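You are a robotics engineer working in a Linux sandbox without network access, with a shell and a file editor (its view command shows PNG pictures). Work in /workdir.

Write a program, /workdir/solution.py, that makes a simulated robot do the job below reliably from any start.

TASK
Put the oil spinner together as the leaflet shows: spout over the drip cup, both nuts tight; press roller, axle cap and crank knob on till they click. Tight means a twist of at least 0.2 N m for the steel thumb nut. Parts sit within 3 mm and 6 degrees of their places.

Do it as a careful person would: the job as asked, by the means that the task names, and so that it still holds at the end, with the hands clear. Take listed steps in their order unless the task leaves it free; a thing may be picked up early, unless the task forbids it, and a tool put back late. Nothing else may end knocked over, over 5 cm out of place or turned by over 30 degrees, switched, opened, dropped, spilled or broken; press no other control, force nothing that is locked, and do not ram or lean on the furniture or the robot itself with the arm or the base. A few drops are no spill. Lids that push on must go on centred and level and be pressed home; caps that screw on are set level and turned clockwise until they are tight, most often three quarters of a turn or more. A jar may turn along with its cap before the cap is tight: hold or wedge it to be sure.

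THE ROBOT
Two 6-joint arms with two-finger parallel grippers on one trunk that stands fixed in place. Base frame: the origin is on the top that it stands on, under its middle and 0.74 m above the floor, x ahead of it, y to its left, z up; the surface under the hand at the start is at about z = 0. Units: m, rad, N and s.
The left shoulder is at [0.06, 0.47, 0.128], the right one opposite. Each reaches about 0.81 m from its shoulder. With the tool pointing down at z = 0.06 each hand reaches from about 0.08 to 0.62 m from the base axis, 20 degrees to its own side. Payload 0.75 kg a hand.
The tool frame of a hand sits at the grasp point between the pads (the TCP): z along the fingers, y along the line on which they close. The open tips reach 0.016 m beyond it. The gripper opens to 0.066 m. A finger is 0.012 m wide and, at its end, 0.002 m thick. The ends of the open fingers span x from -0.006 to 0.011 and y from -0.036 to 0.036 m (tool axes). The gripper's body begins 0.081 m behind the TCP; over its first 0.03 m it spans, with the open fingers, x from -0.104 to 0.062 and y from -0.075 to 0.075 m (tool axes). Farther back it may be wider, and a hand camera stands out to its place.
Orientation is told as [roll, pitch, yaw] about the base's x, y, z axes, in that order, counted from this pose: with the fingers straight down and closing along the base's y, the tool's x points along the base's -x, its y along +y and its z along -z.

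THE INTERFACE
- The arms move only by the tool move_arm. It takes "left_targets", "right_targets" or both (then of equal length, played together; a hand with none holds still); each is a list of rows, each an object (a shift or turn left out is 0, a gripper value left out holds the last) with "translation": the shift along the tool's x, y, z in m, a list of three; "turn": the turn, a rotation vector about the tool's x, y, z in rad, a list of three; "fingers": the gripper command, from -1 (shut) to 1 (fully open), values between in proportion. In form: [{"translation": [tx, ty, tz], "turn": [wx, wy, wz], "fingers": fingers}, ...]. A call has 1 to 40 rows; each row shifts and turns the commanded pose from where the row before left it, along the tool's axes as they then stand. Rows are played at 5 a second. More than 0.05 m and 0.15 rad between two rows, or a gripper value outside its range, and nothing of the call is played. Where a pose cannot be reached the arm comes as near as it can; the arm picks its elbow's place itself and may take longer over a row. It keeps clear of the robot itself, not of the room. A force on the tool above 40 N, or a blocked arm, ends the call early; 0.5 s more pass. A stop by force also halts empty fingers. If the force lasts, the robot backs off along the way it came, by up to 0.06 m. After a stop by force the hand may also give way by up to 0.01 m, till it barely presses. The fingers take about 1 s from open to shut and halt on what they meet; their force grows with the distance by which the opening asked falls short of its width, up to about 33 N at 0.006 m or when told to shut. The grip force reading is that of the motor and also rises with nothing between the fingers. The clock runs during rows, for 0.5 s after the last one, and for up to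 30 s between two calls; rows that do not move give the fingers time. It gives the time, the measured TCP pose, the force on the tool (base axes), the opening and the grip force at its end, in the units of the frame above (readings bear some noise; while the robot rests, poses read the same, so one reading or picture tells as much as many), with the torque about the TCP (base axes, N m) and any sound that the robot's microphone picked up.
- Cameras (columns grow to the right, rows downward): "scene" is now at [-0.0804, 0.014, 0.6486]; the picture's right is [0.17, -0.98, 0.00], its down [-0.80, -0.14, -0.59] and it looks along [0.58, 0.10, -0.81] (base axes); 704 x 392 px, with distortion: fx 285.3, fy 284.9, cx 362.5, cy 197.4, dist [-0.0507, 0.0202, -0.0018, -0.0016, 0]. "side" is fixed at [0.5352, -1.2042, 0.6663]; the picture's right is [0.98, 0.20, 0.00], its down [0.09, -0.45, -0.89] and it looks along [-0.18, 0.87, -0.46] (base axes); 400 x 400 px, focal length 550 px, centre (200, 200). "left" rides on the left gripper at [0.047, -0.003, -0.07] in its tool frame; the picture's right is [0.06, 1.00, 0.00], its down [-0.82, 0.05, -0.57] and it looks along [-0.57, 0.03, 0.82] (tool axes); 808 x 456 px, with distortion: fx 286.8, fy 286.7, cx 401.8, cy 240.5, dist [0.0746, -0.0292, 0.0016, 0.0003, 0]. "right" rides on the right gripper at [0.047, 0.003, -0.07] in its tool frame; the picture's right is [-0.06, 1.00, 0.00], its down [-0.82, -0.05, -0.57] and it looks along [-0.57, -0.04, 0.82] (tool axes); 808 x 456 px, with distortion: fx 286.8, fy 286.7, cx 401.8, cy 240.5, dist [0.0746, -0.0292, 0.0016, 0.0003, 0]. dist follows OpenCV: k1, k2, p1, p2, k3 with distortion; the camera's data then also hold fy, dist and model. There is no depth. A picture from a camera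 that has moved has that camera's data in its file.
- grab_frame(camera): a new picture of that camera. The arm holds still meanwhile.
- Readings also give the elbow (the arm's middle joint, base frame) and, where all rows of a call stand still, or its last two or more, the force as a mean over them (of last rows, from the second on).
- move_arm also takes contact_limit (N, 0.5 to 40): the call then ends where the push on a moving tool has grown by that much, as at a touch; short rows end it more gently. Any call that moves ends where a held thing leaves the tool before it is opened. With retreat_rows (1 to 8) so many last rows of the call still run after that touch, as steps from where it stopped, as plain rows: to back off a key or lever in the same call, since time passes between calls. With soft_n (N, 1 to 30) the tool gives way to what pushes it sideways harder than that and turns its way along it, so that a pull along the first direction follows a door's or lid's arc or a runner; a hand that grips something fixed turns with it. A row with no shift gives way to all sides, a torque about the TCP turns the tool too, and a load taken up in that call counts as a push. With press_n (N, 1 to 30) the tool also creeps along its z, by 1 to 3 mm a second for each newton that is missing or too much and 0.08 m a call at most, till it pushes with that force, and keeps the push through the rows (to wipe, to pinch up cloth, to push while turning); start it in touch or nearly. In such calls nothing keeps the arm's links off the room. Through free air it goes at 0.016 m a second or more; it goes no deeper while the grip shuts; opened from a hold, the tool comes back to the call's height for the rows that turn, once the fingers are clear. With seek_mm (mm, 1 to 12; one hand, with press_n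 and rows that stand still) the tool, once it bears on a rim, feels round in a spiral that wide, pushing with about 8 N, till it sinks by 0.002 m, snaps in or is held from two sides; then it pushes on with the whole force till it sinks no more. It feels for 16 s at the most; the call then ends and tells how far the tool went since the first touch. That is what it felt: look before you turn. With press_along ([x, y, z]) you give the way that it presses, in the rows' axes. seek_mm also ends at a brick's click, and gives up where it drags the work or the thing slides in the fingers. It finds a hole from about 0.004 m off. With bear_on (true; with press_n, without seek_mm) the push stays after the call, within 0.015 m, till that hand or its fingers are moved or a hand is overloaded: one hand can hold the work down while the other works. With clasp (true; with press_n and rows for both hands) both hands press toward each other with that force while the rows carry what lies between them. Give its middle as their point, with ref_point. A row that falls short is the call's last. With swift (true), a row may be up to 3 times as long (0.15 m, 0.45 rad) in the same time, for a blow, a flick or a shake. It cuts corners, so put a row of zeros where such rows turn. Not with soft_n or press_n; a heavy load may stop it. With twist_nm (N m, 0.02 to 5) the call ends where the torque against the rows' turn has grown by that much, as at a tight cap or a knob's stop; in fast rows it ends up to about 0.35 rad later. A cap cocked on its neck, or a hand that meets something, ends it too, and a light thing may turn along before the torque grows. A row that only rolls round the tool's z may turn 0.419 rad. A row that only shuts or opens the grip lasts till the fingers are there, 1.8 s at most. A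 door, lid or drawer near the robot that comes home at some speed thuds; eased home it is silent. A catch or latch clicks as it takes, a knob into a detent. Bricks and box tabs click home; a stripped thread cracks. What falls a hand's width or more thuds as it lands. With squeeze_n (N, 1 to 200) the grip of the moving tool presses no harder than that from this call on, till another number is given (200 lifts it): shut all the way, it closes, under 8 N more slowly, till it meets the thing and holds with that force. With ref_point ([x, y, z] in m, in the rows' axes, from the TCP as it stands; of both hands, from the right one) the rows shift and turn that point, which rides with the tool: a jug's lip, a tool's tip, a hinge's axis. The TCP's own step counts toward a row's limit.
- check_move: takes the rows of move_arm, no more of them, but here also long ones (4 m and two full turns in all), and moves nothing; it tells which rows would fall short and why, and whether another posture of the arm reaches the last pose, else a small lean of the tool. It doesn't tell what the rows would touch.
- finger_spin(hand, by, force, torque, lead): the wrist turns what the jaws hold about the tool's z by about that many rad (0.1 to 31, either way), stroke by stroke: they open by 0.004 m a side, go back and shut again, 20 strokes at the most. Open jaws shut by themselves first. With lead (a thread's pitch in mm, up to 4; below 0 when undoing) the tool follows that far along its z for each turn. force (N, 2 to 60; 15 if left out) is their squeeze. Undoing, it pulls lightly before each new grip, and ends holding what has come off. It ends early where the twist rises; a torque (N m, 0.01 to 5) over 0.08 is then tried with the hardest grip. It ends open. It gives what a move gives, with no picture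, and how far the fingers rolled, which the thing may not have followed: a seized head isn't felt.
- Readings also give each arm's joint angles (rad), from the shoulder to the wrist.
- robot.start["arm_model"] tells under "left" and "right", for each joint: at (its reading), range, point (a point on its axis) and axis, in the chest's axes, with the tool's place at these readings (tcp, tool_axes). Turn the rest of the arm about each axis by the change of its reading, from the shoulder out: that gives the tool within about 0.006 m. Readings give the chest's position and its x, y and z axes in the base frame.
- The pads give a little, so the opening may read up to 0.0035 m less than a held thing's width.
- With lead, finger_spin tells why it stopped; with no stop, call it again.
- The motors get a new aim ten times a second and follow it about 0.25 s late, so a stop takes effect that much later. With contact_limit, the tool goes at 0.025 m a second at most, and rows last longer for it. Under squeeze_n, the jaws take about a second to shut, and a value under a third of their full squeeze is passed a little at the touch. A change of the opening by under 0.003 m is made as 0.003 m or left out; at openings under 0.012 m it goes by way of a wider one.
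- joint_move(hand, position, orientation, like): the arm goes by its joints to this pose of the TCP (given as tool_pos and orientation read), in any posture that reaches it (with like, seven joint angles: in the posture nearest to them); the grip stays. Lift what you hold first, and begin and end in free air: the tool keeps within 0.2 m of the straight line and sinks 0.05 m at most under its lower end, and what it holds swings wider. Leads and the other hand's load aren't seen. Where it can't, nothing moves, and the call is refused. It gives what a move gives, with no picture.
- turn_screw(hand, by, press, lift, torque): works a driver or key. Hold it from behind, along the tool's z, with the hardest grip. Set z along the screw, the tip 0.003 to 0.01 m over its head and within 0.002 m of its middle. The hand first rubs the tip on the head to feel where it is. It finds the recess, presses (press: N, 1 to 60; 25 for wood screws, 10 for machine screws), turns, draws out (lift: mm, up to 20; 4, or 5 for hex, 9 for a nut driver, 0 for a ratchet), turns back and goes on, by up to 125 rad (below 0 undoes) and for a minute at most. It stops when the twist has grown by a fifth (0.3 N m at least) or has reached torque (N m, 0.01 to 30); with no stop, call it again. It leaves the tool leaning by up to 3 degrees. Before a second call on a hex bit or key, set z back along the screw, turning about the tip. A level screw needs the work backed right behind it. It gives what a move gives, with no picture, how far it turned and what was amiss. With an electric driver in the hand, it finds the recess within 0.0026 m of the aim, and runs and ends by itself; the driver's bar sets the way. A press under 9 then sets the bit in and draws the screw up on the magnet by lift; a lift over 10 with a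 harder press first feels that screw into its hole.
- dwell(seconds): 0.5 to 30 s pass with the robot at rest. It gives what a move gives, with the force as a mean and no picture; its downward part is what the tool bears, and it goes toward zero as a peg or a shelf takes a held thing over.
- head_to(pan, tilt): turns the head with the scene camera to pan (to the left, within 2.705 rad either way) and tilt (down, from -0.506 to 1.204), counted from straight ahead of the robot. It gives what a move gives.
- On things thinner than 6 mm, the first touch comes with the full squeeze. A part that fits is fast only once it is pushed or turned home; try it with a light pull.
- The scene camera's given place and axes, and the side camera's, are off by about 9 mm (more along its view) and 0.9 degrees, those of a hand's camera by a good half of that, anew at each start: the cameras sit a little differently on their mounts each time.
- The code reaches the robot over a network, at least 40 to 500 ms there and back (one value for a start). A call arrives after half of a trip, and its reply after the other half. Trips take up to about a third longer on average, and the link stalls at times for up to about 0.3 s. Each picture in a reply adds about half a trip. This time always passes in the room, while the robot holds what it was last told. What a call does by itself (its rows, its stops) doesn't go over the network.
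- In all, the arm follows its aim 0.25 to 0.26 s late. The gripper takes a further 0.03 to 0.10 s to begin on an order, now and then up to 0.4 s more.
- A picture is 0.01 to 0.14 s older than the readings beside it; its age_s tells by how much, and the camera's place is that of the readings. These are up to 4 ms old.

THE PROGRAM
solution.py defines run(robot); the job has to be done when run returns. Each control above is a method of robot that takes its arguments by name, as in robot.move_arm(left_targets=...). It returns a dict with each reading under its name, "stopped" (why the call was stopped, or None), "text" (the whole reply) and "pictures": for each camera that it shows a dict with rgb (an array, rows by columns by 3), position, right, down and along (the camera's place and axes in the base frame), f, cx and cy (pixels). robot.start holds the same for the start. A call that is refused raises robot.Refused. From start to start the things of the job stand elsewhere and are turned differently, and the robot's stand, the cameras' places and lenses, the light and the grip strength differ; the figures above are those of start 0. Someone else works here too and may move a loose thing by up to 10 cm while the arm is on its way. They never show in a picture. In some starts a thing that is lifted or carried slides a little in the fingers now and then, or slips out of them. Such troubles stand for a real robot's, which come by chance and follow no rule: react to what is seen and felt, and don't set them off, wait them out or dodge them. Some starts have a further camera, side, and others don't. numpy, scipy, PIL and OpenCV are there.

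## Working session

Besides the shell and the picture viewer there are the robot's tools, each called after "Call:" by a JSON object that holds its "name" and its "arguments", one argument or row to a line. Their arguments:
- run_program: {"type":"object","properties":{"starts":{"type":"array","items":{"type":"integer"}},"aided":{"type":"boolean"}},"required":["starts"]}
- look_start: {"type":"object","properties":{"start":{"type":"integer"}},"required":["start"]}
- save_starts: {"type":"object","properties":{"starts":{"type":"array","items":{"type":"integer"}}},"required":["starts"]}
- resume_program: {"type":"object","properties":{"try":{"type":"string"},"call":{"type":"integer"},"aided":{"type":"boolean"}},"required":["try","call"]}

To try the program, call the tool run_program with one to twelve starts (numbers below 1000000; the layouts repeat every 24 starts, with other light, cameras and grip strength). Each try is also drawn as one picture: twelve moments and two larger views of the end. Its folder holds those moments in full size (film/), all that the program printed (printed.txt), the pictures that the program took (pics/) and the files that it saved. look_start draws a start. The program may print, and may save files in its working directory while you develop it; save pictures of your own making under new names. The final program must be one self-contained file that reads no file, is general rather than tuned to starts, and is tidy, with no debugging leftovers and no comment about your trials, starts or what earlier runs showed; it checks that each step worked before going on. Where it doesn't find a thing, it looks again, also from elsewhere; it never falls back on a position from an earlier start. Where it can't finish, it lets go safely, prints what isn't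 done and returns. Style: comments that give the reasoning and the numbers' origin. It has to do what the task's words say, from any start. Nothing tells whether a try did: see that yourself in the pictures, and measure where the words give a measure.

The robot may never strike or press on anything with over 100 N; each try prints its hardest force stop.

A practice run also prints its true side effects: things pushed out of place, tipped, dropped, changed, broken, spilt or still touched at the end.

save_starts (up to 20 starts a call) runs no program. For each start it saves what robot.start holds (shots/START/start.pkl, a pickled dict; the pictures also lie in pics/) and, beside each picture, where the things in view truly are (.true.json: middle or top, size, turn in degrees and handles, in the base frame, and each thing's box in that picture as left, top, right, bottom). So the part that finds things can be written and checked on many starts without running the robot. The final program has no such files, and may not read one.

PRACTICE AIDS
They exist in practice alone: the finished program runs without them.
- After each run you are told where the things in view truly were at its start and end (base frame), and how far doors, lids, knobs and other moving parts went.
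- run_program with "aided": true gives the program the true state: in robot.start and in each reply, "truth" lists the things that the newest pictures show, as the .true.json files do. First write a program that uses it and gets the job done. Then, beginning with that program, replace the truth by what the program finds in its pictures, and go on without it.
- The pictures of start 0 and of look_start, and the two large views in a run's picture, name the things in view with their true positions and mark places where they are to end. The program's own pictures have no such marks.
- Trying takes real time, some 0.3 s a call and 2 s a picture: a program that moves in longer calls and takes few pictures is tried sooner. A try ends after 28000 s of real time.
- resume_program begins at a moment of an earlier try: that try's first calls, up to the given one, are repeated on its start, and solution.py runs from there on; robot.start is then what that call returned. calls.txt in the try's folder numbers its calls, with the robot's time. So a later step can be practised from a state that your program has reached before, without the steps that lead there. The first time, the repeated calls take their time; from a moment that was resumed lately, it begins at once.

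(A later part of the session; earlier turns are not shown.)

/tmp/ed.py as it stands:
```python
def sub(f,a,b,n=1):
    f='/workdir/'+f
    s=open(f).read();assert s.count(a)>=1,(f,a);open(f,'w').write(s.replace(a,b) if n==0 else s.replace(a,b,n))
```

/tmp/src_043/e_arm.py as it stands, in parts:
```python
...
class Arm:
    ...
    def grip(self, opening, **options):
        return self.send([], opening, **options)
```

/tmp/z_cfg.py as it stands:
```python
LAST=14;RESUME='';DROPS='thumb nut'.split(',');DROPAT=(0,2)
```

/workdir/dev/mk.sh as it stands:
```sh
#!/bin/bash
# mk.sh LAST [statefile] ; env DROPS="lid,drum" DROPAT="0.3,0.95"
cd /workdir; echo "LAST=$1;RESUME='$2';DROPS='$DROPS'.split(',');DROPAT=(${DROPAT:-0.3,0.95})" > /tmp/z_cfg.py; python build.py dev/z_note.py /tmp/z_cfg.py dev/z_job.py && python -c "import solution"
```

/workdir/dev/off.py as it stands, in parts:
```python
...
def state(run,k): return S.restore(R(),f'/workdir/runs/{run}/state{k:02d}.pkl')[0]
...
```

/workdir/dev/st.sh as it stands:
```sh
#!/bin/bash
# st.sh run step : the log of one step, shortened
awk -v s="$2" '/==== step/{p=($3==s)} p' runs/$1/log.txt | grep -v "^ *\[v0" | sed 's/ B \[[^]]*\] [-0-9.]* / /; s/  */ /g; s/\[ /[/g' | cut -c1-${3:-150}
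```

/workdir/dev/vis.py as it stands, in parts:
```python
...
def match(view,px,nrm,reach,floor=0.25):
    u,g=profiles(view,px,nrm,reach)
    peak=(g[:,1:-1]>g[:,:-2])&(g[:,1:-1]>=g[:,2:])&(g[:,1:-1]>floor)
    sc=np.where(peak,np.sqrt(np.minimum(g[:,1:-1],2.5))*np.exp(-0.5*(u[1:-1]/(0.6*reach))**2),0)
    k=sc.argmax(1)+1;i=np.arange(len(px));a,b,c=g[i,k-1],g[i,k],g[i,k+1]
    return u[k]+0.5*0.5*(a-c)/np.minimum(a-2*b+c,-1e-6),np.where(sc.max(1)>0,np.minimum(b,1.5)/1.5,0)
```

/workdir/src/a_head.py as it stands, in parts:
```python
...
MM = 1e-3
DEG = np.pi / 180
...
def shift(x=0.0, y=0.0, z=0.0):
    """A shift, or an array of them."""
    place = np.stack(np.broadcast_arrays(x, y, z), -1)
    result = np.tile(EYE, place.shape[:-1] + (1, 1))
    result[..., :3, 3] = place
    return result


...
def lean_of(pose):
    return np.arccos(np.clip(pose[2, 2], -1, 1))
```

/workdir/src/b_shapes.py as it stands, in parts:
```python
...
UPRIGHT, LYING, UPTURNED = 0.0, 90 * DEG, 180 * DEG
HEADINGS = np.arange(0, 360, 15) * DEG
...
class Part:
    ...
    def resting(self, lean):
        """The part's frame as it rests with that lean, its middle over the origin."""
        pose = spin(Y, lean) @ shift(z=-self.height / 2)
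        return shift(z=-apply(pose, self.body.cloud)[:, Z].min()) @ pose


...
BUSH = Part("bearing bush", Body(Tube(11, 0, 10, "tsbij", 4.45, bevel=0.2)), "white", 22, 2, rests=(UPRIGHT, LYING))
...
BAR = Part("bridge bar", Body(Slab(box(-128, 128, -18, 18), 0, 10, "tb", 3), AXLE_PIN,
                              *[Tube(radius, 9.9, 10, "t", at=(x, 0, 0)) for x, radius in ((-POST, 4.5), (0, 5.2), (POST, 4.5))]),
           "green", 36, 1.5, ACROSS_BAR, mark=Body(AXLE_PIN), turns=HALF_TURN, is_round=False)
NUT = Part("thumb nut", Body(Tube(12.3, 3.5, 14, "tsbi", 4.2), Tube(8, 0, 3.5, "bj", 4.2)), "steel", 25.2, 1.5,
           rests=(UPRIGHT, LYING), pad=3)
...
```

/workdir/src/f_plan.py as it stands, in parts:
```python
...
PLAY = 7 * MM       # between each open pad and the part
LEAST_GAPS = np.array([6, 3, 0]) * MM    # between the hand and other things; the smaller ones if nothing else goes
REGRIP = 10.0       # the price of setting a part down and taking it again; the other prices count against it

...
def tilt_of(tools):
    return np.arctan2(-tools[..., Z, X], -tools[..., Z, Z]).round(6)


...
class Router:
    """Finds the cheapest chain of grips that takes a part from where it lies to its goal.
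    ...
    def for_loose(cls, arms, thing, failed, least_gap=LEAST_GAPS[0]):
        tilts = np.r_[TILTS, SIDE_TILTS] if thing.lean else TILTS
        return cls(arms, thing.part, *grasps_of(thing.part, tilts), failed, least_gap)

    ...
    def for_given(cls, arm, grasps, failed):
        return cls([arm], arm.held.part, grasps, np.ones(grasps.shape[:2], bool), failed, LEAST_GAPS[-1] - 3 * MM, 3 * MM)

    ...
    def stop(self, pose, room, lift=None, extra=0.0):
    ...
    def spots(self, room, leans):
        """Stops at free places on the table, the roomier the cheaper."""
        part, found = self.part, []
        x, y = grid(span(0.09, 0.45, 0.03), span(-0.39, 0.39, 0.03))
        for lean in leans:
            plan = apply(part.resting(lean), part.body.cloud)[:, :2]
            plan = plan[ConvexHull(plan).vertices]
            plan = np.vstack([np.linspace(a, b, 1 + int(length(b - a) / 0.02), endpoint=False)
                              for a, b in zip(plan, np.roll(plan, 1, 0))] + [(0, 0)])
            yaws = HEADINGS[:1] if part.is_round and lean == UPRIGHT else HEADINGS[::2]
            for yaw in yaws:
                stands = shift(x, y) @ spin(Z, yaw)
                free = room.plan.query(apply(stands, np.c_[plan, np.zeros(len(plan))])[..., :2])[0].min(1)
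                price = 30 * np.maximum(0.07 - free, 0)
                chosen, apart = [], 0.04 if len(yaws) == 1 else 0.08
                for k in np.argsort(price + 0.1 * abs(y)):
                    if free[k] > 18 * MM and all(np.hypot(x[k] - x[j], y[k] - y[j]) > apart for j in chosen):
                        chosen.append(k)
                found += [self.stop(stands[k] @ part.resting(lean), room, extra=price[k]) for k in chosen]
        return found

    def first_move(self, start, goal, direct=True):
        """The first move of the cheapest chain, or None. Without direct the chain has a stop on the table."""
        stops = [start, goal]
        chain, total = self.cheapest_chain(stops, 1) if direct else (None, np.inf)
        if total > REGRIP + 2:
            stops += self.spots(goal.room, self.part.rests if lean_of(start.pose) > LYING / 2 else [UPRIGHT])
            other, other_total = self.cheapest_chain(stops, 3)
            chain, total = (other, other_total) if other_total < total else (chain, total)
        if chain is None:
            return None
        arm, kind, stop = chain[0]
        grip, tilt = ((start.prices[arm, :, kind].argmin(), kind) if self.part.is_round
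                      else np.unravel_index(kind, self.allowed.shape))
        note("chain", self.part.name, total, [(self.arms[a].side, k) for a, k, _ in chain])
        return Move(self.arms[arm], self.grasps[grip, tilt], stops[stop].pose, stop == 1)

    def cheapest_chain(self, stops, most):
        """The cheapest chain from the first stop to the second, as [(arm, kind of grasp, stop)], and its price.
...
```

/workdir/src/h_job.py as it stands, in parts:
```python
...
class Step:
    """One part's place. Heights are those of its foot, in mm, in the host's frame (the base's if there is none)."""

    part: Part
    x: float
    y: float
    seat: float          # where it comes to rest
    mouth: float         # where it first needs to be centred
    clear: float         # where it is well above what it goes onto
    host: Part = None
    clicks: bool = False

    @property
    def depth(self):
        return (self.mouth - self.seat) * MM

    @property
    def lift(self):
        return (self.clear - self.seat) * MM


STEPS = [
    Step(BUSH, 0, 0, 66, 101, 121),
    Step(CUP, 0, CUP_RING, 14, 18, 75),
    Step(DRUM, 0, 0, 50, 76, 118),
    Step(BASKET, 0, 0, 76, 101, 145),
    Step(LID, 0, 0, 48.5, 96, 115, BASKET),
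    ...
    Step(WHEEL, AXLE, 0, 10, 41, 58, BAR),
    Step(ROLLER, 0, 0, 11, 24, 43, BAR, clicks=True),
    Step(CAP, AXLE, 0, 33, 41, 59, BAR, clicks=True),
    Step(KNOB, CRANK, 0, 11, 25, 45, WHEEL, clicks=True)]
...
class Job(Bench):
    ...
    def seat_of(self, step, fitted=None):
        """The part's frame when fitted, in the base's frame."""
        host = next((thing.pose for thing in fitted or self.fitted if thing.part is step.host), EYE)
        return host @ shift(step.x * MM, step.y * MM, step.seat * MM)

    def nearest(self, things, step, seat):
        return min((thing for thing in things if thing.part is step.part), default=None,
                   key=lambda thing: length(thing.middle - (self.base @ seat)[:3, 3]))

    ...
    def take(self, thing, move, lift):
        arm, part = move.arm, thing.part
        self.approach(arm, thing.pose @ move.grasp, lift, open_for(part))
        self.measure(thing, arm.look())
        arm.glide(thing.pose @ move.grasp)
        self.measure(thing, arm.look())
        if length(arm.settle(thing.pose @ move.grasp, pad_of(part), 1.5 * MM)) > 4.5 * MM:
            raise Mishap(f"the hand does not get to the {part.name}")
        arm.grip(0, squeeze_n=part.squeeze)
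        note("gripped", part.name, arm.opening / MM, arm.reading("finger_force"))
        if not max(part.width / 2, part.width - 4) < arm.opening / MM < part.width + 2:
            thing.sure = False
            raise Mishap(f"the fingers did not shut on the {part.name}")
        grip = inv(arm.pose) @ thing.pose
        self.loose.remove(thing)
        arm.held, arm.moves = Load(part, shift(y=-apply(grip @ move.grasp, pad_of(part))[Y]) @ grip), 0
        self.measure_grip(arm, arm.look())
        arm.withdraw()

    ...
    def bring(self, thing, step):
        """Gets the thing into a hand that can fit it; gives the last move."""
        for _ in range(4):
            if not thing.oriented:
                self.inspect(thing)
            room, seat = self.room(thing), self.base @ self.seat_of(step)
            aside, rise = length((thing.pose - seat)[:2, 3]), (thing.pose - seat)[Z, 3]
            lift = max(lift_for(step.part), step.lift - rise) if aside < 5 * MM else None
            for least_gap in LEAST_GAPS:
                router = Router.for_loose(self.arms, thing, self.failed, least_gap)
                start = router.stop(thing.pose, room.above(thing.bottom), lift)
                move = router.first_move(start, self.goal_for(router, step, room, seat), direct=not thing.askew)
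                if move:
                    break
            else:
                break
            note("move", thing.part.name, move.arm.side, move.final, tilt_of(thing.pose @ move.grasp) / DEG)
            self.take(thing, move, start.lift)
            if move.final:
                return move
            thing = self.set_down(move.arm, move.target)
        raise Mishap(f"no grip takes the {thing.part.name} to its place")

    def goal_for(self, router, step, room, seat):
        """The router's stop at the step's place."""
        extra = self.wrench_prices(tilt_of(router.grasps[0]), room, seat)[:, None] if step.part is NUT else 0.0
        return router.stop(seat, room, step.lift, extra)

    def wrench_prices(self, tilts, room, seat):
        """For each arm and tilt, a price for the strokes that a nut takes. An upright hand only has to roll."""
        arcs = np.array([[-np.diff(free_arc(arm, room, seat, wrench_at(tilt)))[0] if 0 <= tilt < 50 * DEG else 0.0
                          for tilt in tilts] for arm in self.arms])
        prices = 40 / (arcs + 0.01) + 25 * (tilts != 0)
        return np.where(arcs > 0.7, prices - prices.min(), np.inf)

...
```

```bash
cd /workdir; dev/st.sh 044_start24 8 150 | grep -v "^ rest" | grep -v "^base\|^spot\|drift\| off " | head -24; echo; dev/st.sh 044_start29 12 170 | grep -v "^ rest" | grep -v "^base\|^spot" | head -130
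```

```text
==== step 8 call 238 time 430.10 cpu 46.84
chain thumb nut 16.39 [('right', np.int64(9)), ('left', np.int64(4))]
move thumb nut right False 37.00
 T [66.09 103.78 7. ] tilt 0 yaw 48.00 [0.0, 0.014] 
measure thumb nut 0.79 [0.2 -0.42 -0.01]
 T [66.09 103.78 7. ] tilt 0 yaw 48.00 [0.0, 0.014] 
measure thumb nut 0.57 [-0.09 0.25 -0.2 ]
gripped thumb nut 24.40 33.50
 T [66.06 102.78 7. ] tilt 0 yaw 47.00 [0.0, 0.014] inhand err [-0.28 0.31 0.21]
grip thumb nut 0.75 148 [0. -0. -0.01 -0.11 0.01 0.5 ] free 0.77 [0.01 0.08 0. -0.3 -0.02 0.64]
 >> DROPPED thumb nut 4 [480.89 -37.89 91.29] [75.48 110.96 91.29]
MISHAP dropped on purpose 
 T [63.08 74.87 7. ] tilt 180 yaw -39.00 [0.0, 0.014] 
 T [63.08 74.87 7. ] tilt 180 yaw -39.00 [0.0, 0.014] 
 T [63.08 74.87 7. ] tilt 180 yaw -39.00 [0.0, 0.014] 
 T [63.08 74.87 7. ] tilt 180 yaw -39.00 [0.0, 0.014] 
 T [63.08 74.87 7. ] tilt 180 yaw -39.00 [0.0, 0.014] 
 T [63.08 74.87 7. ] tilt 180 yaw -39.00 [0.0, 0.014] 
 T [63.08 74.87 7. ] tilt 180 yaw -39.00 [0.0, 0.014] 
 T [63.08 74.87 7. ] tilt 180 yaw -39.00 [0.0, 0.014] 
dumped hunt 271
 TRUE steel thumb nut [109. -173. 7.] tilt 0 [0.0, 0.014]
 TRUE steel thumb nut [443. -26. 7.] tilt 180 [0.0, 0.014]
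sighted thumb nut 0.79 [0.44 -0.03 0.01] 180.00 False

==== step 12 call 785 time 1467.00 cpu 148.77
chain axle cap 6.33 [('right', np.int64(11))]
move axle cap right True 55.00
measure axle cap 0.57 [0.53 0.32 -0.04]
 hole [0. -1.]
measure axle cap 0.66 [0.51 -0.18 -0.12]
 hole [0. 0.]
gripped axle cap 16.30 26.90
 T [-0.24 -433.46 7. ] tilt 0 yaw -6.00 [0.0, 0.013] inhand err [-0.27 -1.98 0.66]
grip axle cap 0.55 86 [-0.01 0.01 0.05 0.37 0.23 0.18] free 0.69 [-0.1 -1.47 0.36 -0.9 -0.3 1.78]
 T [51.46 -0.01 208. ] tilt 1 yaw -145.00 [0.201, 0.214] inhand err [0.22 1.81 0.39]
slip? axle cap 0.64 1.75 [-0.41 7.17 0.51 -0.25 0.12 0.66] 16.30 votes 81 23 3 18
 drift 0.40 396 [0.11 -0.47 -0.78]
 off [0.37 -0.46 0.01 0.55 0.94 20.22]
 T [51.13 0.93 208. ] tilt 1 yaw -145.00 [0.201, 0.215] inhand err [0.22 2.81 0.39]
 T [52.08 1.26 200. ] tilt 0 yaw -145.00 [0.193, 0.206] inhand err [0.87 2.2 0.3 ]
 wide 0.55 0.63 [-0.49 7.37 0.63 -0.26 0.09 0.69]
slip? axle cap 0.55 1.72 [-0.56 6.57 0.78 -0.34 0.05 1.03] 16.30 votes 81 19 3 17
 drift 0.40 462 [-0.02 -0.82 -0.52]
 off [0.55 -0.23 -0.11 -0.29 0.24 12.01]
settled 0.52 4.20
in -2.81 [-0.35 0.59 -0.09 -1. -0.61 5.19] [-0.2, 1.0, 9.6]
in2 -6.03 [-0.32 0.6 -0.25 -0.82 -0.68 1.97] [-1.5, -3.6, 9.6]
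press 3.95 [0.02 0.06 0.07 0.12 -0.3 2.18] [-8.9, -13.5, 2.4]
press 7.95 [-0.57 0.69 -0.13 -1.2 -0.88 2.42] [0.3, -1.4, 11.5]
press 11.89 [-0.4 0.88 -0.18 -1.5 -0.87 2.42] [0.1, -0.1, 13.9]
press 15.83 [-0.31 0.8 0.08 -1.29 -0.87 2.31] [-5.7, -8.7, 10.9]
press 19.77 [-0.34 0.79 0.01 -1.31 -0.73 2.21] [-5.2, -6.3, 13.0]
press 23.72 [-0.39 0.9 0.19 -1.61 -0.83 2.24] [-1.8, -3.5, 18.7]
press 27.66 [-0.33 0.72 -0.36 -1.68 -0.59 1.97] [-5.3, -12.5, 15.2]
press 31.61 [-0.32 0.92 -0.09 -1.93 -0.74 2.22] [-6.0, -10.0, 18.7]
press 35.56 [-0.21 0.97 0.25 -2.13 -0.86 2.13] [-8.5, -15.8, 17.7]
press 39.50 [-0.54 0.7 -0.24 -2.28 -0.84 2.1 ] [-8.4, -16.1, 21.1]
press 43.45 [-0.36 0.59 -0.02 -2.48 -0.95 1.78] [-12.4, -19.3, 21.4]
press 47.42 [-0.43 0.75 0.04 -3.36 -1.34 2.11] [-6.6, -9.9, 26.8]
press 51.37 [-0.53 0.84 -0.04 -3.82 -1.55 2.03] [-6.9, -14.2, 26.9]
press 55.32 [-0.51 0.96 -0.14 -4.24 -1.48 2.03] [-8.2, -18.2, 26.8]
press 59.27 [-0.51 0.96 -0.14 -4.85 -1.87 1.83] [-11.0, -18.7, 26.9]
press 63.22 [-0.48 0.73 -0.16 -5.31 -1.88 1.69] [-8.7, -14.5, 29.6]
MISHAP the axle cap does not click 
 T [179.69 -111.33 64. ] tilt 41 yaw -98.00 [0.051, 0.077] inhand err [-0.19 1.76 1.45]
slip? axle cap 0.57 3.64 [-1.15 -13.69 1.14 2.01 0.08 -4.15] 16.60 votes 83 39 4 18
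SLIPPED
measure axle cap 0.23 [6.29 4.49 -0. ]
MISHAP the axle cap is no longer where it was 
found axle cap 0.34 [0.39 -0.08 0.01] 0.00
orient axle cap [0.] 0.00
sighted axle cap 0.34 [0.39 -0.08 0.01] 0.00 False
found axle cap 0.35 [0.39 -0.08 0.01] 0.00
orient axle cap [0.] -1.00
sighted axle cap 0.35 [0.39 -0.08 0.01] 0.00 False
found axle cap 0.43 [0.39 -0.08 0.01] 0.00
orient axle cap [0.] -0.73
sighted axle cap 0.43 [0.39 -0.08 0.01] 0.00 False
found axle cap 0.32 [0.4 -0.07 0.01] 0.00
orient axle cap [0.] -0.14
sighted axle cap 0.32 [0.4 -0.07 0.01] 0.00 False
found axle cap 0.30 [0.36 0.66 0.01] 0.00
orient axle cap [] 0.00
sighted axle cap 0.30 [0.36 0.66 0.01] 0.00 False
chain axle cap 3.64 [('right', np.int64(8))]
move axle cap right True 30.00
measure axle cap 0.42 [1.65 -0.91 -0. ]
 hole [0. -1.]
measure axle cap 0.44 [2.68 3.59 -0.01]
 hole [0. -1.]
gripped axle cap 12.20 26.70
MISHAP the fingers did not shut on the axle cap 
chain axle cap 3.84 [('right', np.int64(8))]
move axle cap right True 30.00
measure axle cap 0.34 [-4.4 -1.32 0. ]
MISHAP the axle cap is no longer where it was 
found axle cap 0.47 [0.39 -0.08 0.01] 0.00
orient axle cap [0.] -1.00
sighted axle cap 0.47 [0.39 -0.08 0.01] 0.00 False
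found axle cap 0.32 [0.39 -0.08 0.01] 0.00
orient axle cap [0.] 0.00
sighted axle cap 0.32 [0.39 -0.08 0.01] 0.00 False
found axle cap 0.33 [0.39 -0.08 0.01] 0.00
orient axle cap [0.] -1.00
sighted axle cap 0.33 [0.39 -0.08 0.01] 0.00 False
found axle cap 0.36 [0.52 -0.55 0.01] 0.00
orient axle cap [0.] 0.00
sighted axle cap 0.36 [0.52 -0.55 0.01] 0.00 False
found axle cap 0.36 [0.39 -0.08 0.01] 0.00
orient axle cap [0.] -0.51
sighted axle cap 0.36 [0.39 -0.08 0.01] 0.00 False
found axle cap 0.41 [0.39 -0.07 0.01] 0.00
orient axle cap [0.] -0.14
sighted axle cap 0.41 [0.39 -0.07 0.01] 0.00 False
found axle cap 0.36 [0.33 -0.56 0.01] 0.00
orient axle cap [0.] 0.00
sighted axle cap 0.36 [0.33 -0.56 0.01] 0.00 False
found axle cap 0.33 [0.32 -0.55 0.01] 0.00
orient axle cap [0.] 0.00
sighted axle cap 0.33 [0.32 -0.55 0.01] 0.00 False
measure axle cap 0.13 [-2.87 -4.27 -0. ]
MISHAP the axle cap is no longer where it was 
found axle cap 0.31 [0.41 -0.56 0.01] 0.00
orient axle cap [] 0.00
sighted axle cap 0.31 [0.41 -0.56 0.01] 0.00 False
found axle cap 0.42 [0.39 -0.08 0.01] 0.00
orient axle cap [0.] -0.52
sighted axle cap 0.42 [0.39 -0.08 0.01] 0.00 False
measure axle cap 0.24 [-1.28 -0.99 0. ]
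 [v1029_114]
MISHAP the axle cap is no longer where it was 
found axle cap 0.40 [0.42 -0.56 0.01] 0.00
orient axle cap [0.] -1.00
sighted axle cap 0.40 [0.42 -0.56 0.01] 0.00 False
found axle cap 0.30 [0.46 -0.56 0.01] 0.00
orient axle cap [0.] -1.00
sighted axle cap 0.30 [0.46 -0.56 0.01] 0.00 False
found axle cap 0.33 [0.41 -0.57 0.01] 0.00
orient axle cap [0.] -0.83
sighted axle cap 0.33 [0.41 -0.57 0.01] 0.00 False
found axle cap 0.31 [0.46 -0.56 0.01] 0.00
orient axle cap [] 0.00
sighted axle cap 0.31 [0.46 -0.56 0.01] 0.00 False
found axle cap 0.39 [0.39 -0.08 0.01] 0.00
orient axle cap [] 0.00
sighted axle cap 0.39 [0.39 -0.08 0.01] 0.00 False
found axle cap 0.31 [0.39 -0.08 0.01] 0.00
orient axle cap [0.] -1.00
sighted axle cap 0.31 [0.39 -0.08 0.01] 0.00 False
found axle cap 0.42 [0.39 -0.08 0.01] 0.00
orient axle cap [0.] -0.39
sighted axle cap 0.42 [0.39 -0.08 0.01] 0.00 False
chain axle cap 3.94 [('right', np.int64(8))]
move axle cap right True 30.00
```

```bash
cd /workdir && cat > dev/tilts.py <<'EOF'
import sys,re,glob,collections
rows=[]
for f in sorted(sum((glob.glob(p+'/log.txt') for p in sys.argv[1:]),[])):
    cur=None
    for l in open(f,errors='ignore'):
        m=re.match(r'move (.*) (left|right) (True|False) (\S+)',l)
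        if m:
            cur=dict(run=f.split('/')[1],part=m[1],final=m[3]=='True',tilt=round(float(m[4])),b=0,m='',inn=0,in2=0);rows.append(cur)
        elif cur:
            if l.startswith('BLOCKED'): cur['b']+=1
            if l.startswith('in '): cur['inn']+=1
            if l.startswith('in2'): cur['in2']+=1
            if l.startswith('MISHAP'): cur['m']=l[7:].strip();cur=None
            elif l.startswith('===='): cur=None
rows=[r for r in rows if r['final'] and r['inn']]
bins=[(-45,-25),(-25,-5),(-5,18),(18,33),(33,40),(40,50),(50,70)]
for part in dict.fromkeys(r['part'] for r in rows):
    o=f'{part:14s}'
    for a,b in bins:
        s=[r for r in rows if r['part']==part and a<=r['tilt']<b]
        o+=f" | {len(s):2d} b{sum(r['b']>0 for r in s):<2d} m{sum(bool(r['m']) for r in s)}" if s else ' |          '
    print(o)
print(bins)
for r in rows:
    if r['m']: print(r['run'],r['part'],r['tilt'],r['b'],r['m'][:60])
EOF
python dev/tilts.py 'runs/03[1-9]*' 'runs/04*'
```

```text
bearing bush   |  1 b1  m0 |           | 24 b7  m1 | 18 b6  m5 |  3 b1  m1 |           |          
drip cup       |           |  2 b0  m0 | 33 b0  m0 |  3 b0  m0 |           |           |          
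drum           |           |  1 b0  m0 | 33 b0  m0 |  3 b0  m0 |  1 b0  m0 |           |          
basket         |           |           | 24 b0  m0 | 14 b0  m0 |           |           |          
lid            |           |  1 b0  m0 | 28 b0  m0 |  9 b0  m0 |           |           |          
spacer sleeve  |  7 b1  m0 |  2 b0  m0 | 32 b2  m0 | 18 b2  m0 |  6 b1  m0 |  8 b2  m0 |  3 b0  m0
bridge bar     |  1 b0  m1 |           | 14 b2  m1 | 23 b3  m2 |  3 b0  m0 |           |          
thumb nut      |           |           | 55 b0  m0 |  1 b0  m0 |  7 b0  m4 |  5 b0  m3 |          
hand wheel     |           |  2 b0  m0 |  6 b1  m0 | 16 b0  m0 |  7 b1  m0 |           |          
drive roller   |           |           |  8 b4  m0 | 13 b1  m0 | 11 b2  m2 |           |  1 b0  m0
axle cap       |           |  2 b0  m0 |  6 b1  m0 | 18 b7  m0 |  4 b1  m0 |           |  1 b0  m1
crank knob     | 30 b12 m4 |           |  1 b0  m0 |  1 b1  m0 |           |           |          
[(-45, -25), (-25, -5), (-5, 18), (18, 33), (33, 40), (40, 50), (50, 70)]
031_start10 thumb nut 37 0 the fingers did not shut on the nut
031_start25 drive roller 37 1 the drive roller has turned in the fingers
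031_start5 bridge bar 30 0 the bridge bar does not go all the way down
031_start5 crank knob -35 5 the crank knob has turned in the fingers
031_start6 bearing bush 22 1 the bearing bush has turned in the fingers
031_start9 thumb nut 45 0 the fingers did not shut on the nut
036_start10 bearing bush 30 1 the bearing bush has turned in the fingers
036_start10 thumb nut 37 0 the fingers did not shut on the nut
036_start9 thumb nut 45 0 the fingers did not shut on the nut
037_start9 thumb nut 45 0 the hand does not get to the nut
038_start10 drive roller 37 0 the drive roller does not go all the way down
039_start0 crank knob -35 10 the crank knob does not go onto its pin
039_start2 crank knob -35 10 the crank knob does not go onto its pin
039_start5 bearing bush 15 1 the bearing bush has turned in the fingers
039_start8 crank knob -35 0 the crank knob does not click
040_start0 bearing bush 22 1 the bearing bush has turned in the fingers
040_start10 bearing bush 30 1 the bearing bush has turned in the fingers
040_start10 thumb nut 37 0 the hand does not get to the nut
040_start5 thumb nut 37 0 the hand does not get to the nut
043_start11 bearing bush 37 1 the bearing bush has turned in the fingers
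043_start3 bridge bar -30 0 the bridge bar does not go all the way down
043_start3 bridge bar 8 1 the bridge bar does not go all the way down
043_start3 bridge bar 22 0 the bridge bar does not go all the way down
044_start29 axle cap 55 0 the axle cap does not click
044_start34 bearing bush 30 1 the bearing bush has turned in the fingers
```

```bash
cd /workdir && cat > /tmp/e4.py <<'EOF'
import sys; sys.path.insert(0,'/tmp')
from ed import sub
sub('src/f_plan.py','''            stops += self.spots(goal.room, self.part.rests if lean_of(start.pose) > LYING / 2 else [UPRIGHT])
            other, other_total = self.cheapest_chain(stops, 3)
''','''            lean = round(lean_of(start.pose) / LYING) * LYING
            stops += self.spots(goal.room, {*self.part.rests, lean} if lean else [UPRIGHT])
            other, other_total = self.cheapest_chain(stops, 3 + (lean == UPTURNED))
''')
sub('src/f_plan.py','yaws = HEADINGS[:1] if part.is_round and lean == UPRIGHT else HEADINGS[::2]','yaws = HEADINGS[:1] if part.is_round and lean != LYING else HEADINGS[::2]')
sub('src/h_job.py','''        for _ in range(4):
            if not thing.oriented:''','''        for _ in range(6):
            if not thing.oriented:''')
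sub('src/h_job.py','''    clicks: bool = False
''','''    clicks: bool = False
    steepest: float = 90    # degrees of the hand's tilt, beyond which only the pads' corners hold a low part
''')
sub('src/h_job.py','Step(BUSH, 0, 0, 66, 101, 121),','Step(BUSH, 0, 0, 66, 101, 121, steepest=15),')
sub('src/h_job.py','''43, BAR, clicks=True),''','''43, BAR, clicks=True, steepest=30),''')
sub('src/h_job.py','''59, BAR, clicks=True),''','''59, BAR, clicks=True, steepest=30),''')
sub('src/h_job.py','''        extra = self.wrench_prices(tilt_of(router.grasps[0]), room, seat)[:, None] if step.part is NUT else 0.0
        return router.stop(seat, room, step.lift, extra)
''','''        tilts = tilt_of(router.grasps[0])
        extra = self.wrench_prices(tilts, room, seat)[:, None] if step.part is NUT else 0.0
        return router.stop(seat, room, step.lift, extra + 0.6 * np.maximum(tilts / DEG - step.steepest, 0))
''')
sub('src/h_job.py','''        arm.grip(0, squeeze_n=part.squeeze)
''','''        arm.grip(0, squeeze_n=part.squeeze)
        self.tumbled.add(part)
''')
sub('src/g_bench.py','''                self.loose.remove(thing)
                self.vanished.append(thing)
''','''                self.tumbled.update(other.part for other in self.vanished if other.part is thing.part)
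                self.loose.remove(thing)
                self.vanished.append(thing)
''')
EOF
python /tmp/e4.py && dev/mk.sh 14 && cat > /tmp/t4.py <<'EOF'
exec(open('/workdir/dev/off.py').read())
import time
S.note=lambda *a:print(*a)
j=state('044_start24',8);step=STEPS[8]
thing=j.nearest(j.loose,step,j.seat_of(step))
seat=j.base@j.seat_of(step)
for xy in ((63,74.9),(40,76),(63,90),(90,76),(0,90)):
  for lean in (UPTURNED,UPRIGHT):
    thing.pose=j.base@shift(xy[0]*MM,xy[1]*MM)@NUT.resting(lean)
    room=j.room(thing);t=time.time();print(xy,lean)
    for g in LEAST_GAPS:
        router=Router.for_loose(j.arms, thing, j.failed,g)
        start = router.stop(thing.pose, room)
        m=router.first_move(start, j.goal_for(router, step, room, seat))
        if m: break
    print(g,time.time()-t,start.prices.min())
EOF
python /tmp/t4.py
```

```text
(63, 74.9) 3.141592653589793
0.0 6.708105087280273 inf
(63, 74.9) 0.0
chain thumb nut 27.12011897471131 [('right', np.int64(9)), ('left', np.int64(4))]
0.0 3.4332001209259033 14.607534478035777
(40, 76) 3.141592653589793
0.0 7.309161186218262 inf
(40, 76) 0.0
chain thumb nut 35.99485417220079 [('right', np.int64(0)), ('left', np.int64(4))]
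0.0 4.070414304733276 21.178086965366855
(63, 90) 3.141592653589793
chain thumb nut 39.85396676319373 [('right', np.int64(17)), ('right', np.int64(11)), ('left', np.int64(4))]
0.0 6.720431089401245 11.022601514926212
(63, 90) 0.0
chain thumb nut 18.666074963742567 [('right', np.int64(9)), ('left', np.int64(4))]
0.003 2.2203760147094727 6.153490467067034
(90, 76) 3.141592653589793
chain thumb nut 47.125625844595604 [('right', np.int64(23)), ('right', np.int64(11)), ('left', np.int64(4))]
0.0 7.010443687438965 7.9989014663931055
(90, 76) 0.0
chain thumb nut 20.971611020024806 [('right', np.int64(10)), ('left', np.int64(4))]
0.0 4.652443170547485 7.998901466393106
(0, 90) 3.141592653589793
0.0 7.005508661270142 inf
(0, 90) 0.0
0.0 3.46710467338562 inf
```

```bash
cd /workdir && cat > /tmp/e5.py <<'EOF'
import sys; sys.path.insert(0,'/tmp')
from ed import sub
sub('src/f_plan.py','''LEAST_GAPS = np.array([6, 3, 0]) * MM    # between the hand and other things; the smaller ones if nothing else goes
''','''# Between the hand and other things; the smaller ones if nothing else goes. The hulls are some 5 mm oversize.
LEAST_GAPS = np.array([6, 2, -4]) * MM
''')
sub('src/f_plan.py','failed, LEAST_GAPS[-1] - 3 * MM, 3 * MM)','failed, LEAST_GAPS[-1], 3 * MM)')
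EOF
python /tmp/e5.py && dev/mk.sh 14 && python /tmp/t4.py; for r in 044_start27 044_start29; do grep -a -B3 -A3 "^MISHAP" runs/$r/log.txt | grep -av "rest\|\[v\|  T " | cut -c1-160 | head -60; done
```

```text
(63, 74.9) 3.141592653589793
chain thumb nut 57.74790990723844 [('right', np.int64(17)), ('right', np.int64(11)), ('left', np.int64(4))]
-0.004 6.331667900085449 28.700271729016386
(63, 74.9) 0.0
chain thumb nut 27.12011897471131 [('right', np.int64(9)), ('left', np.int64(4))]
-0.004 3.914992094039917 14.607534478035777
(40, 76) 3.141592653589793
chain thumb nut 56.23784277757107 [('right', np.int64(17)), ('right', np.int64(11)), ('left', np.int64(4))]
-0.004 6.792311906814575 27.40647752930355
(40, 76) 0.0
chain thumb nut 35.99485417220079 [('right', np.int64(0)), ('left', np.int64(4))]
-0.004 3.582162380218506 21.178086965366855
(63, 90) 3.141592653589793
chain thumb nut 39.85396676319373 [('right', np.int64(17)), ('right', np.int64(11)), ('left', np.int64(4))]
0.002 4.240471124649048 11.022601514926212
(63, 90) 0.0
chain thumb nut 18.666074963742567 [('right', np.int64(9)), ('left', np.int64(4))]
0.002 2.3024425506591797 6.153490467067034
(90, 76) 3.141592653589793
chain thumb nut 50.43942537770779 [('right', np.int64(22)), ('right', np.int64(23)), ('right', np.int64(11)), ('left', np.int64(4))]
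0.002 4.689662456512451 7.9989014663931055
(90, 76) 0.0
chain thumb nut 20.971611020024806 [('right', np.int64(10)), ('left', np.int64(4))]
0.002 3.0282509326934814 7.998901466393106
(0, 90) 3.141592653589793
-0.004 6.722748279571533 inf
(0, 90) 0.0
-0.004 3.498897075653076 inf
grip drum 0.20 134 [ 2.42 -2.01 -1.7  -0.05  0.19  0.22] free 0.20 [ 0.13 -0.1  -0.03 -0.05  0.04 -0.06]
MISHAP no free way for the left hand 
slip? drum 0.28 2.11 [-0.35  0.88  0.78  0.14 -0.05  1.15] 2.20 votes 133 3 2 0
measure drum 0.82 [-2.27  0.23  0.85]
--
grip thumb nut 0.89 133 [-0.01  0.07  0.    0.19 -0.07  0.11] free 0.90 [-0.12  0.31  0.    0.14  0.02 -0.14]
   >> DROPPED thumb nut 6 [185.7  -90.83 127.42] [  44.12 -190.84  127.42]
MISHAP dropped on purpose 
spot 0.72 0.72
base 0.71 520 [-0.02 -0.35  0.09  0.04] 0.38
dumped hunt 338
--
move thumb nut left True 0.00
measure thumb nut 0.00 [-2.67  8.    0.  ]
MISHAP the thumb nut is no longer where it was 
spot 0.73 0.73
base 0.68 518 [-0.03 -0.05  0.23 -0.21] 0.28
dumped hunt 379
--
grip thumb nut 0.84 129 [-0.    0.05 -0.   -0.35  0.03 -0.27] free 0.85 [-0.16  0.88  0.    0.52  0.06 -0.62]
   >> DROPPED thumb nut 5 [ 294.18 -219.53  103.24] [176.2  -84.51 103.24]
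MISHAP dropped on purpose 
spot 0.71 0.71
--
grip thumb nut 0.86 132 [ 0.02 -0.01 -0.    0.48  0.04 -0.36] free 0.89 [ 0.23  0.43 -0.    0.24 -0.02 -0.3 ]
   >> 507 move_arm stopped in row 6 (right hand): the held thing left the tool
MISHAP stopped in row 6 (right hand): the held thing left the tool; the commanded pose is now the measured one 
spot 0.72 0.72
slip? lid 0.51 9.49 [ -0.31 -10.24  -0.13  -0.09  -0.02   0.47] 28.90 votes 193 98 8 52
SLIPPED
MISHAP the lid has turned in the fingers 
slip? lid 0.56 1.12 [ 0.22 -1.08  0.08  0.14  0.03 -0.38] 28.90 votes 200 4 0 0
measure lid 0.67 [ 0.33 -0.6   0.39]
--
grip thumb nut 0.71 147 [ 0.02 -0.04  0.04  0.63  0.06 -0.01] free 0.70 [ 0.57 -0.36  0.22 -0.1  -0.08  0.1 ]
   >> DROPPED thumb nut 6 [ 166.61 -344.42  116.11] [  57.03 -419.93  116.11]
MISHAP dropped on purpose 
spot 0.70 0.70
base 0.80 347 [ 0.01  0.08  0.06 -0.12] 0.11
dumped hunt 335
--
grip thumb nut 0.71 142 [-0.    0.01  0.02 -0.19  0.01  0.56] free 0.89 [-0.07 -0.51  0.06 -0.97 -0.02  1.47]
   >> DROPPED thumb nut 8 [ 363.8  -415.25  149.46] [ 267.06 -420.19  149.46]
MISHAP dropped on purpose 
spot 0.72 0.72
--
measure thumb nut 0.39 [ 2.38 -2.1  -0.2 ]
gripped thumb nut 0.00 20.90
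MISHAP the fingers did not shut on the thumb nut 
spot 0.70 0.70
base 0.77 338 [-0.14 -0.02 -0.31 -0.04] 0.59
chain thumb nut 65.96 [('right', np.int64(23)), ('right', np.int64(1)), ('left', np.int64(7))]
move thumb nut right False 60.00
measure thumb nut 0.23 [-7.82  6.34  0.  ]
MISHAP the thumb nut is no longer where it was 
spot 0.70 0.70
base 0.82 345 [-0.17 -0.19 -0.38  0.08] 0.73
dumped hunt 505
--
measure thumb nut 0.28 [-12.     5.54  -0.24]
MISHAP the thumb nut is no longer where it was 
spot 0.70 0.70
base 0.80 340 [-0.18 -0.   -0.44  0.01] 0.79
dumped hunt 530
--
press 55.32 [-0.51  0.96 -0.14 -4.24 -1.48  2.03] [-8.2, -18.2, 26.8]
press 59.27 [-0.51  0.96 -0.14 -4.85 -1.87  1.83] [-11.0, -18.7, 26.9]
press 63.22 [-0.48  0.73 -0.16 -5.31 -1.88  1.69] [-8.7, -14.5, 29.6]
MISHAP the axle cap does not click 
slip? axle cap 0.57 3.64 [ -1.15 -13.69   1.14   2.01   0.08  -4.15] 16.60 votes 83 39 4 18
SLIPPED
measure axle cap 0.23 [ 6.29  4.49 -0.  ]
MISHAP the axle cap is no longer where it was 
spot 0.70 0.70
base 0.80 349 [0.08 0.04 0.05 0.05] 0.22
found axle cap 0.34 [ 0.39 -0.08  0.01] 0.00
--
   hole [ 0. -1.]
gripped axle cap 12.20 26.70
MISHAP the fingers did not shut on the axle cap 
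spot 0.70 0.70
base 0.79 343 [ 0.1   0.11  0.08 -0.14] 0.30
chain axle cap 3.84 [('right', np.int64(8))]
move axle cap right True 30.00
measure axle cap 0.34 [-4.4  -1.32  0.  ]
MISHAP the axle cap is no longer where it was 
spot 0.69 0.69
base 0.79 341 [ 0.03  0.    0.01 -0.28] 0.07
```

```bash
cd /workdir; ls; ls runs | tail -20; wc -l src/*.py dev/z_*.py; cat dev/mk.sh; cat build.py
```

```text
build.py
dev
pics
runs
shots
solution.py
src
start0
040_start2
040_start5
040_start6
040_start7
040_start8
040_start9
041_start0
042_start10
043_start0
043_start11
043_start3
043_start4
043_start5
043_start9
044_start24
044_start27
044_start28
044_start29
044_start34
044_start35
   117 src/a_head.py
   284 src/b_shapes.py
   166 src/c_vision.py
   336 src/d_find.py
   262 src/e_arm.py
   350 src/f_plan.py
   371 src/g_bench.py
   648 src/h_job.py
    12 src/i_run.py
    88 dev/z_job.py
    15 dev/z_kp.py
    25 dev/z_note.py
    26 dev/z_nut.py
    17 dev/z_probe.py
    19 dev/z_stop.py
    35 dev/z_sweep.py
    28 dev/z_touch.py
    27 dev/z_twist.py
  2826 total
#!/bin/bash
# mk.sh LAST [statefile] ; env DROPS="lid,drum" DROPAT="0.3,0.95"
cd /workdir; echo "LAST=$1;RESUME='$2';DROPS='$DROPS'.split(',');DROPAT=(${DROPAT:-0.3,0.95})" > /tmp/z_cfg.py; python build.py dev/z_note.py /tmp/z_cfg.py dev/z_job.py && python -c "import solution"
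import glob,sys
# build.py [devfile ...]: concatenates src/[a-y]_*.py (+ dev files) into solution.py
parts=[open(f).read() for f in sorted(glob.glob('/workdir/src/[a-y]_*.py'))]+[open(f).read() for f in sys.argv[1:]]
open('/workdir/solution.py','w').write(''.join(parts).rstrip('\n')+'\n')
```

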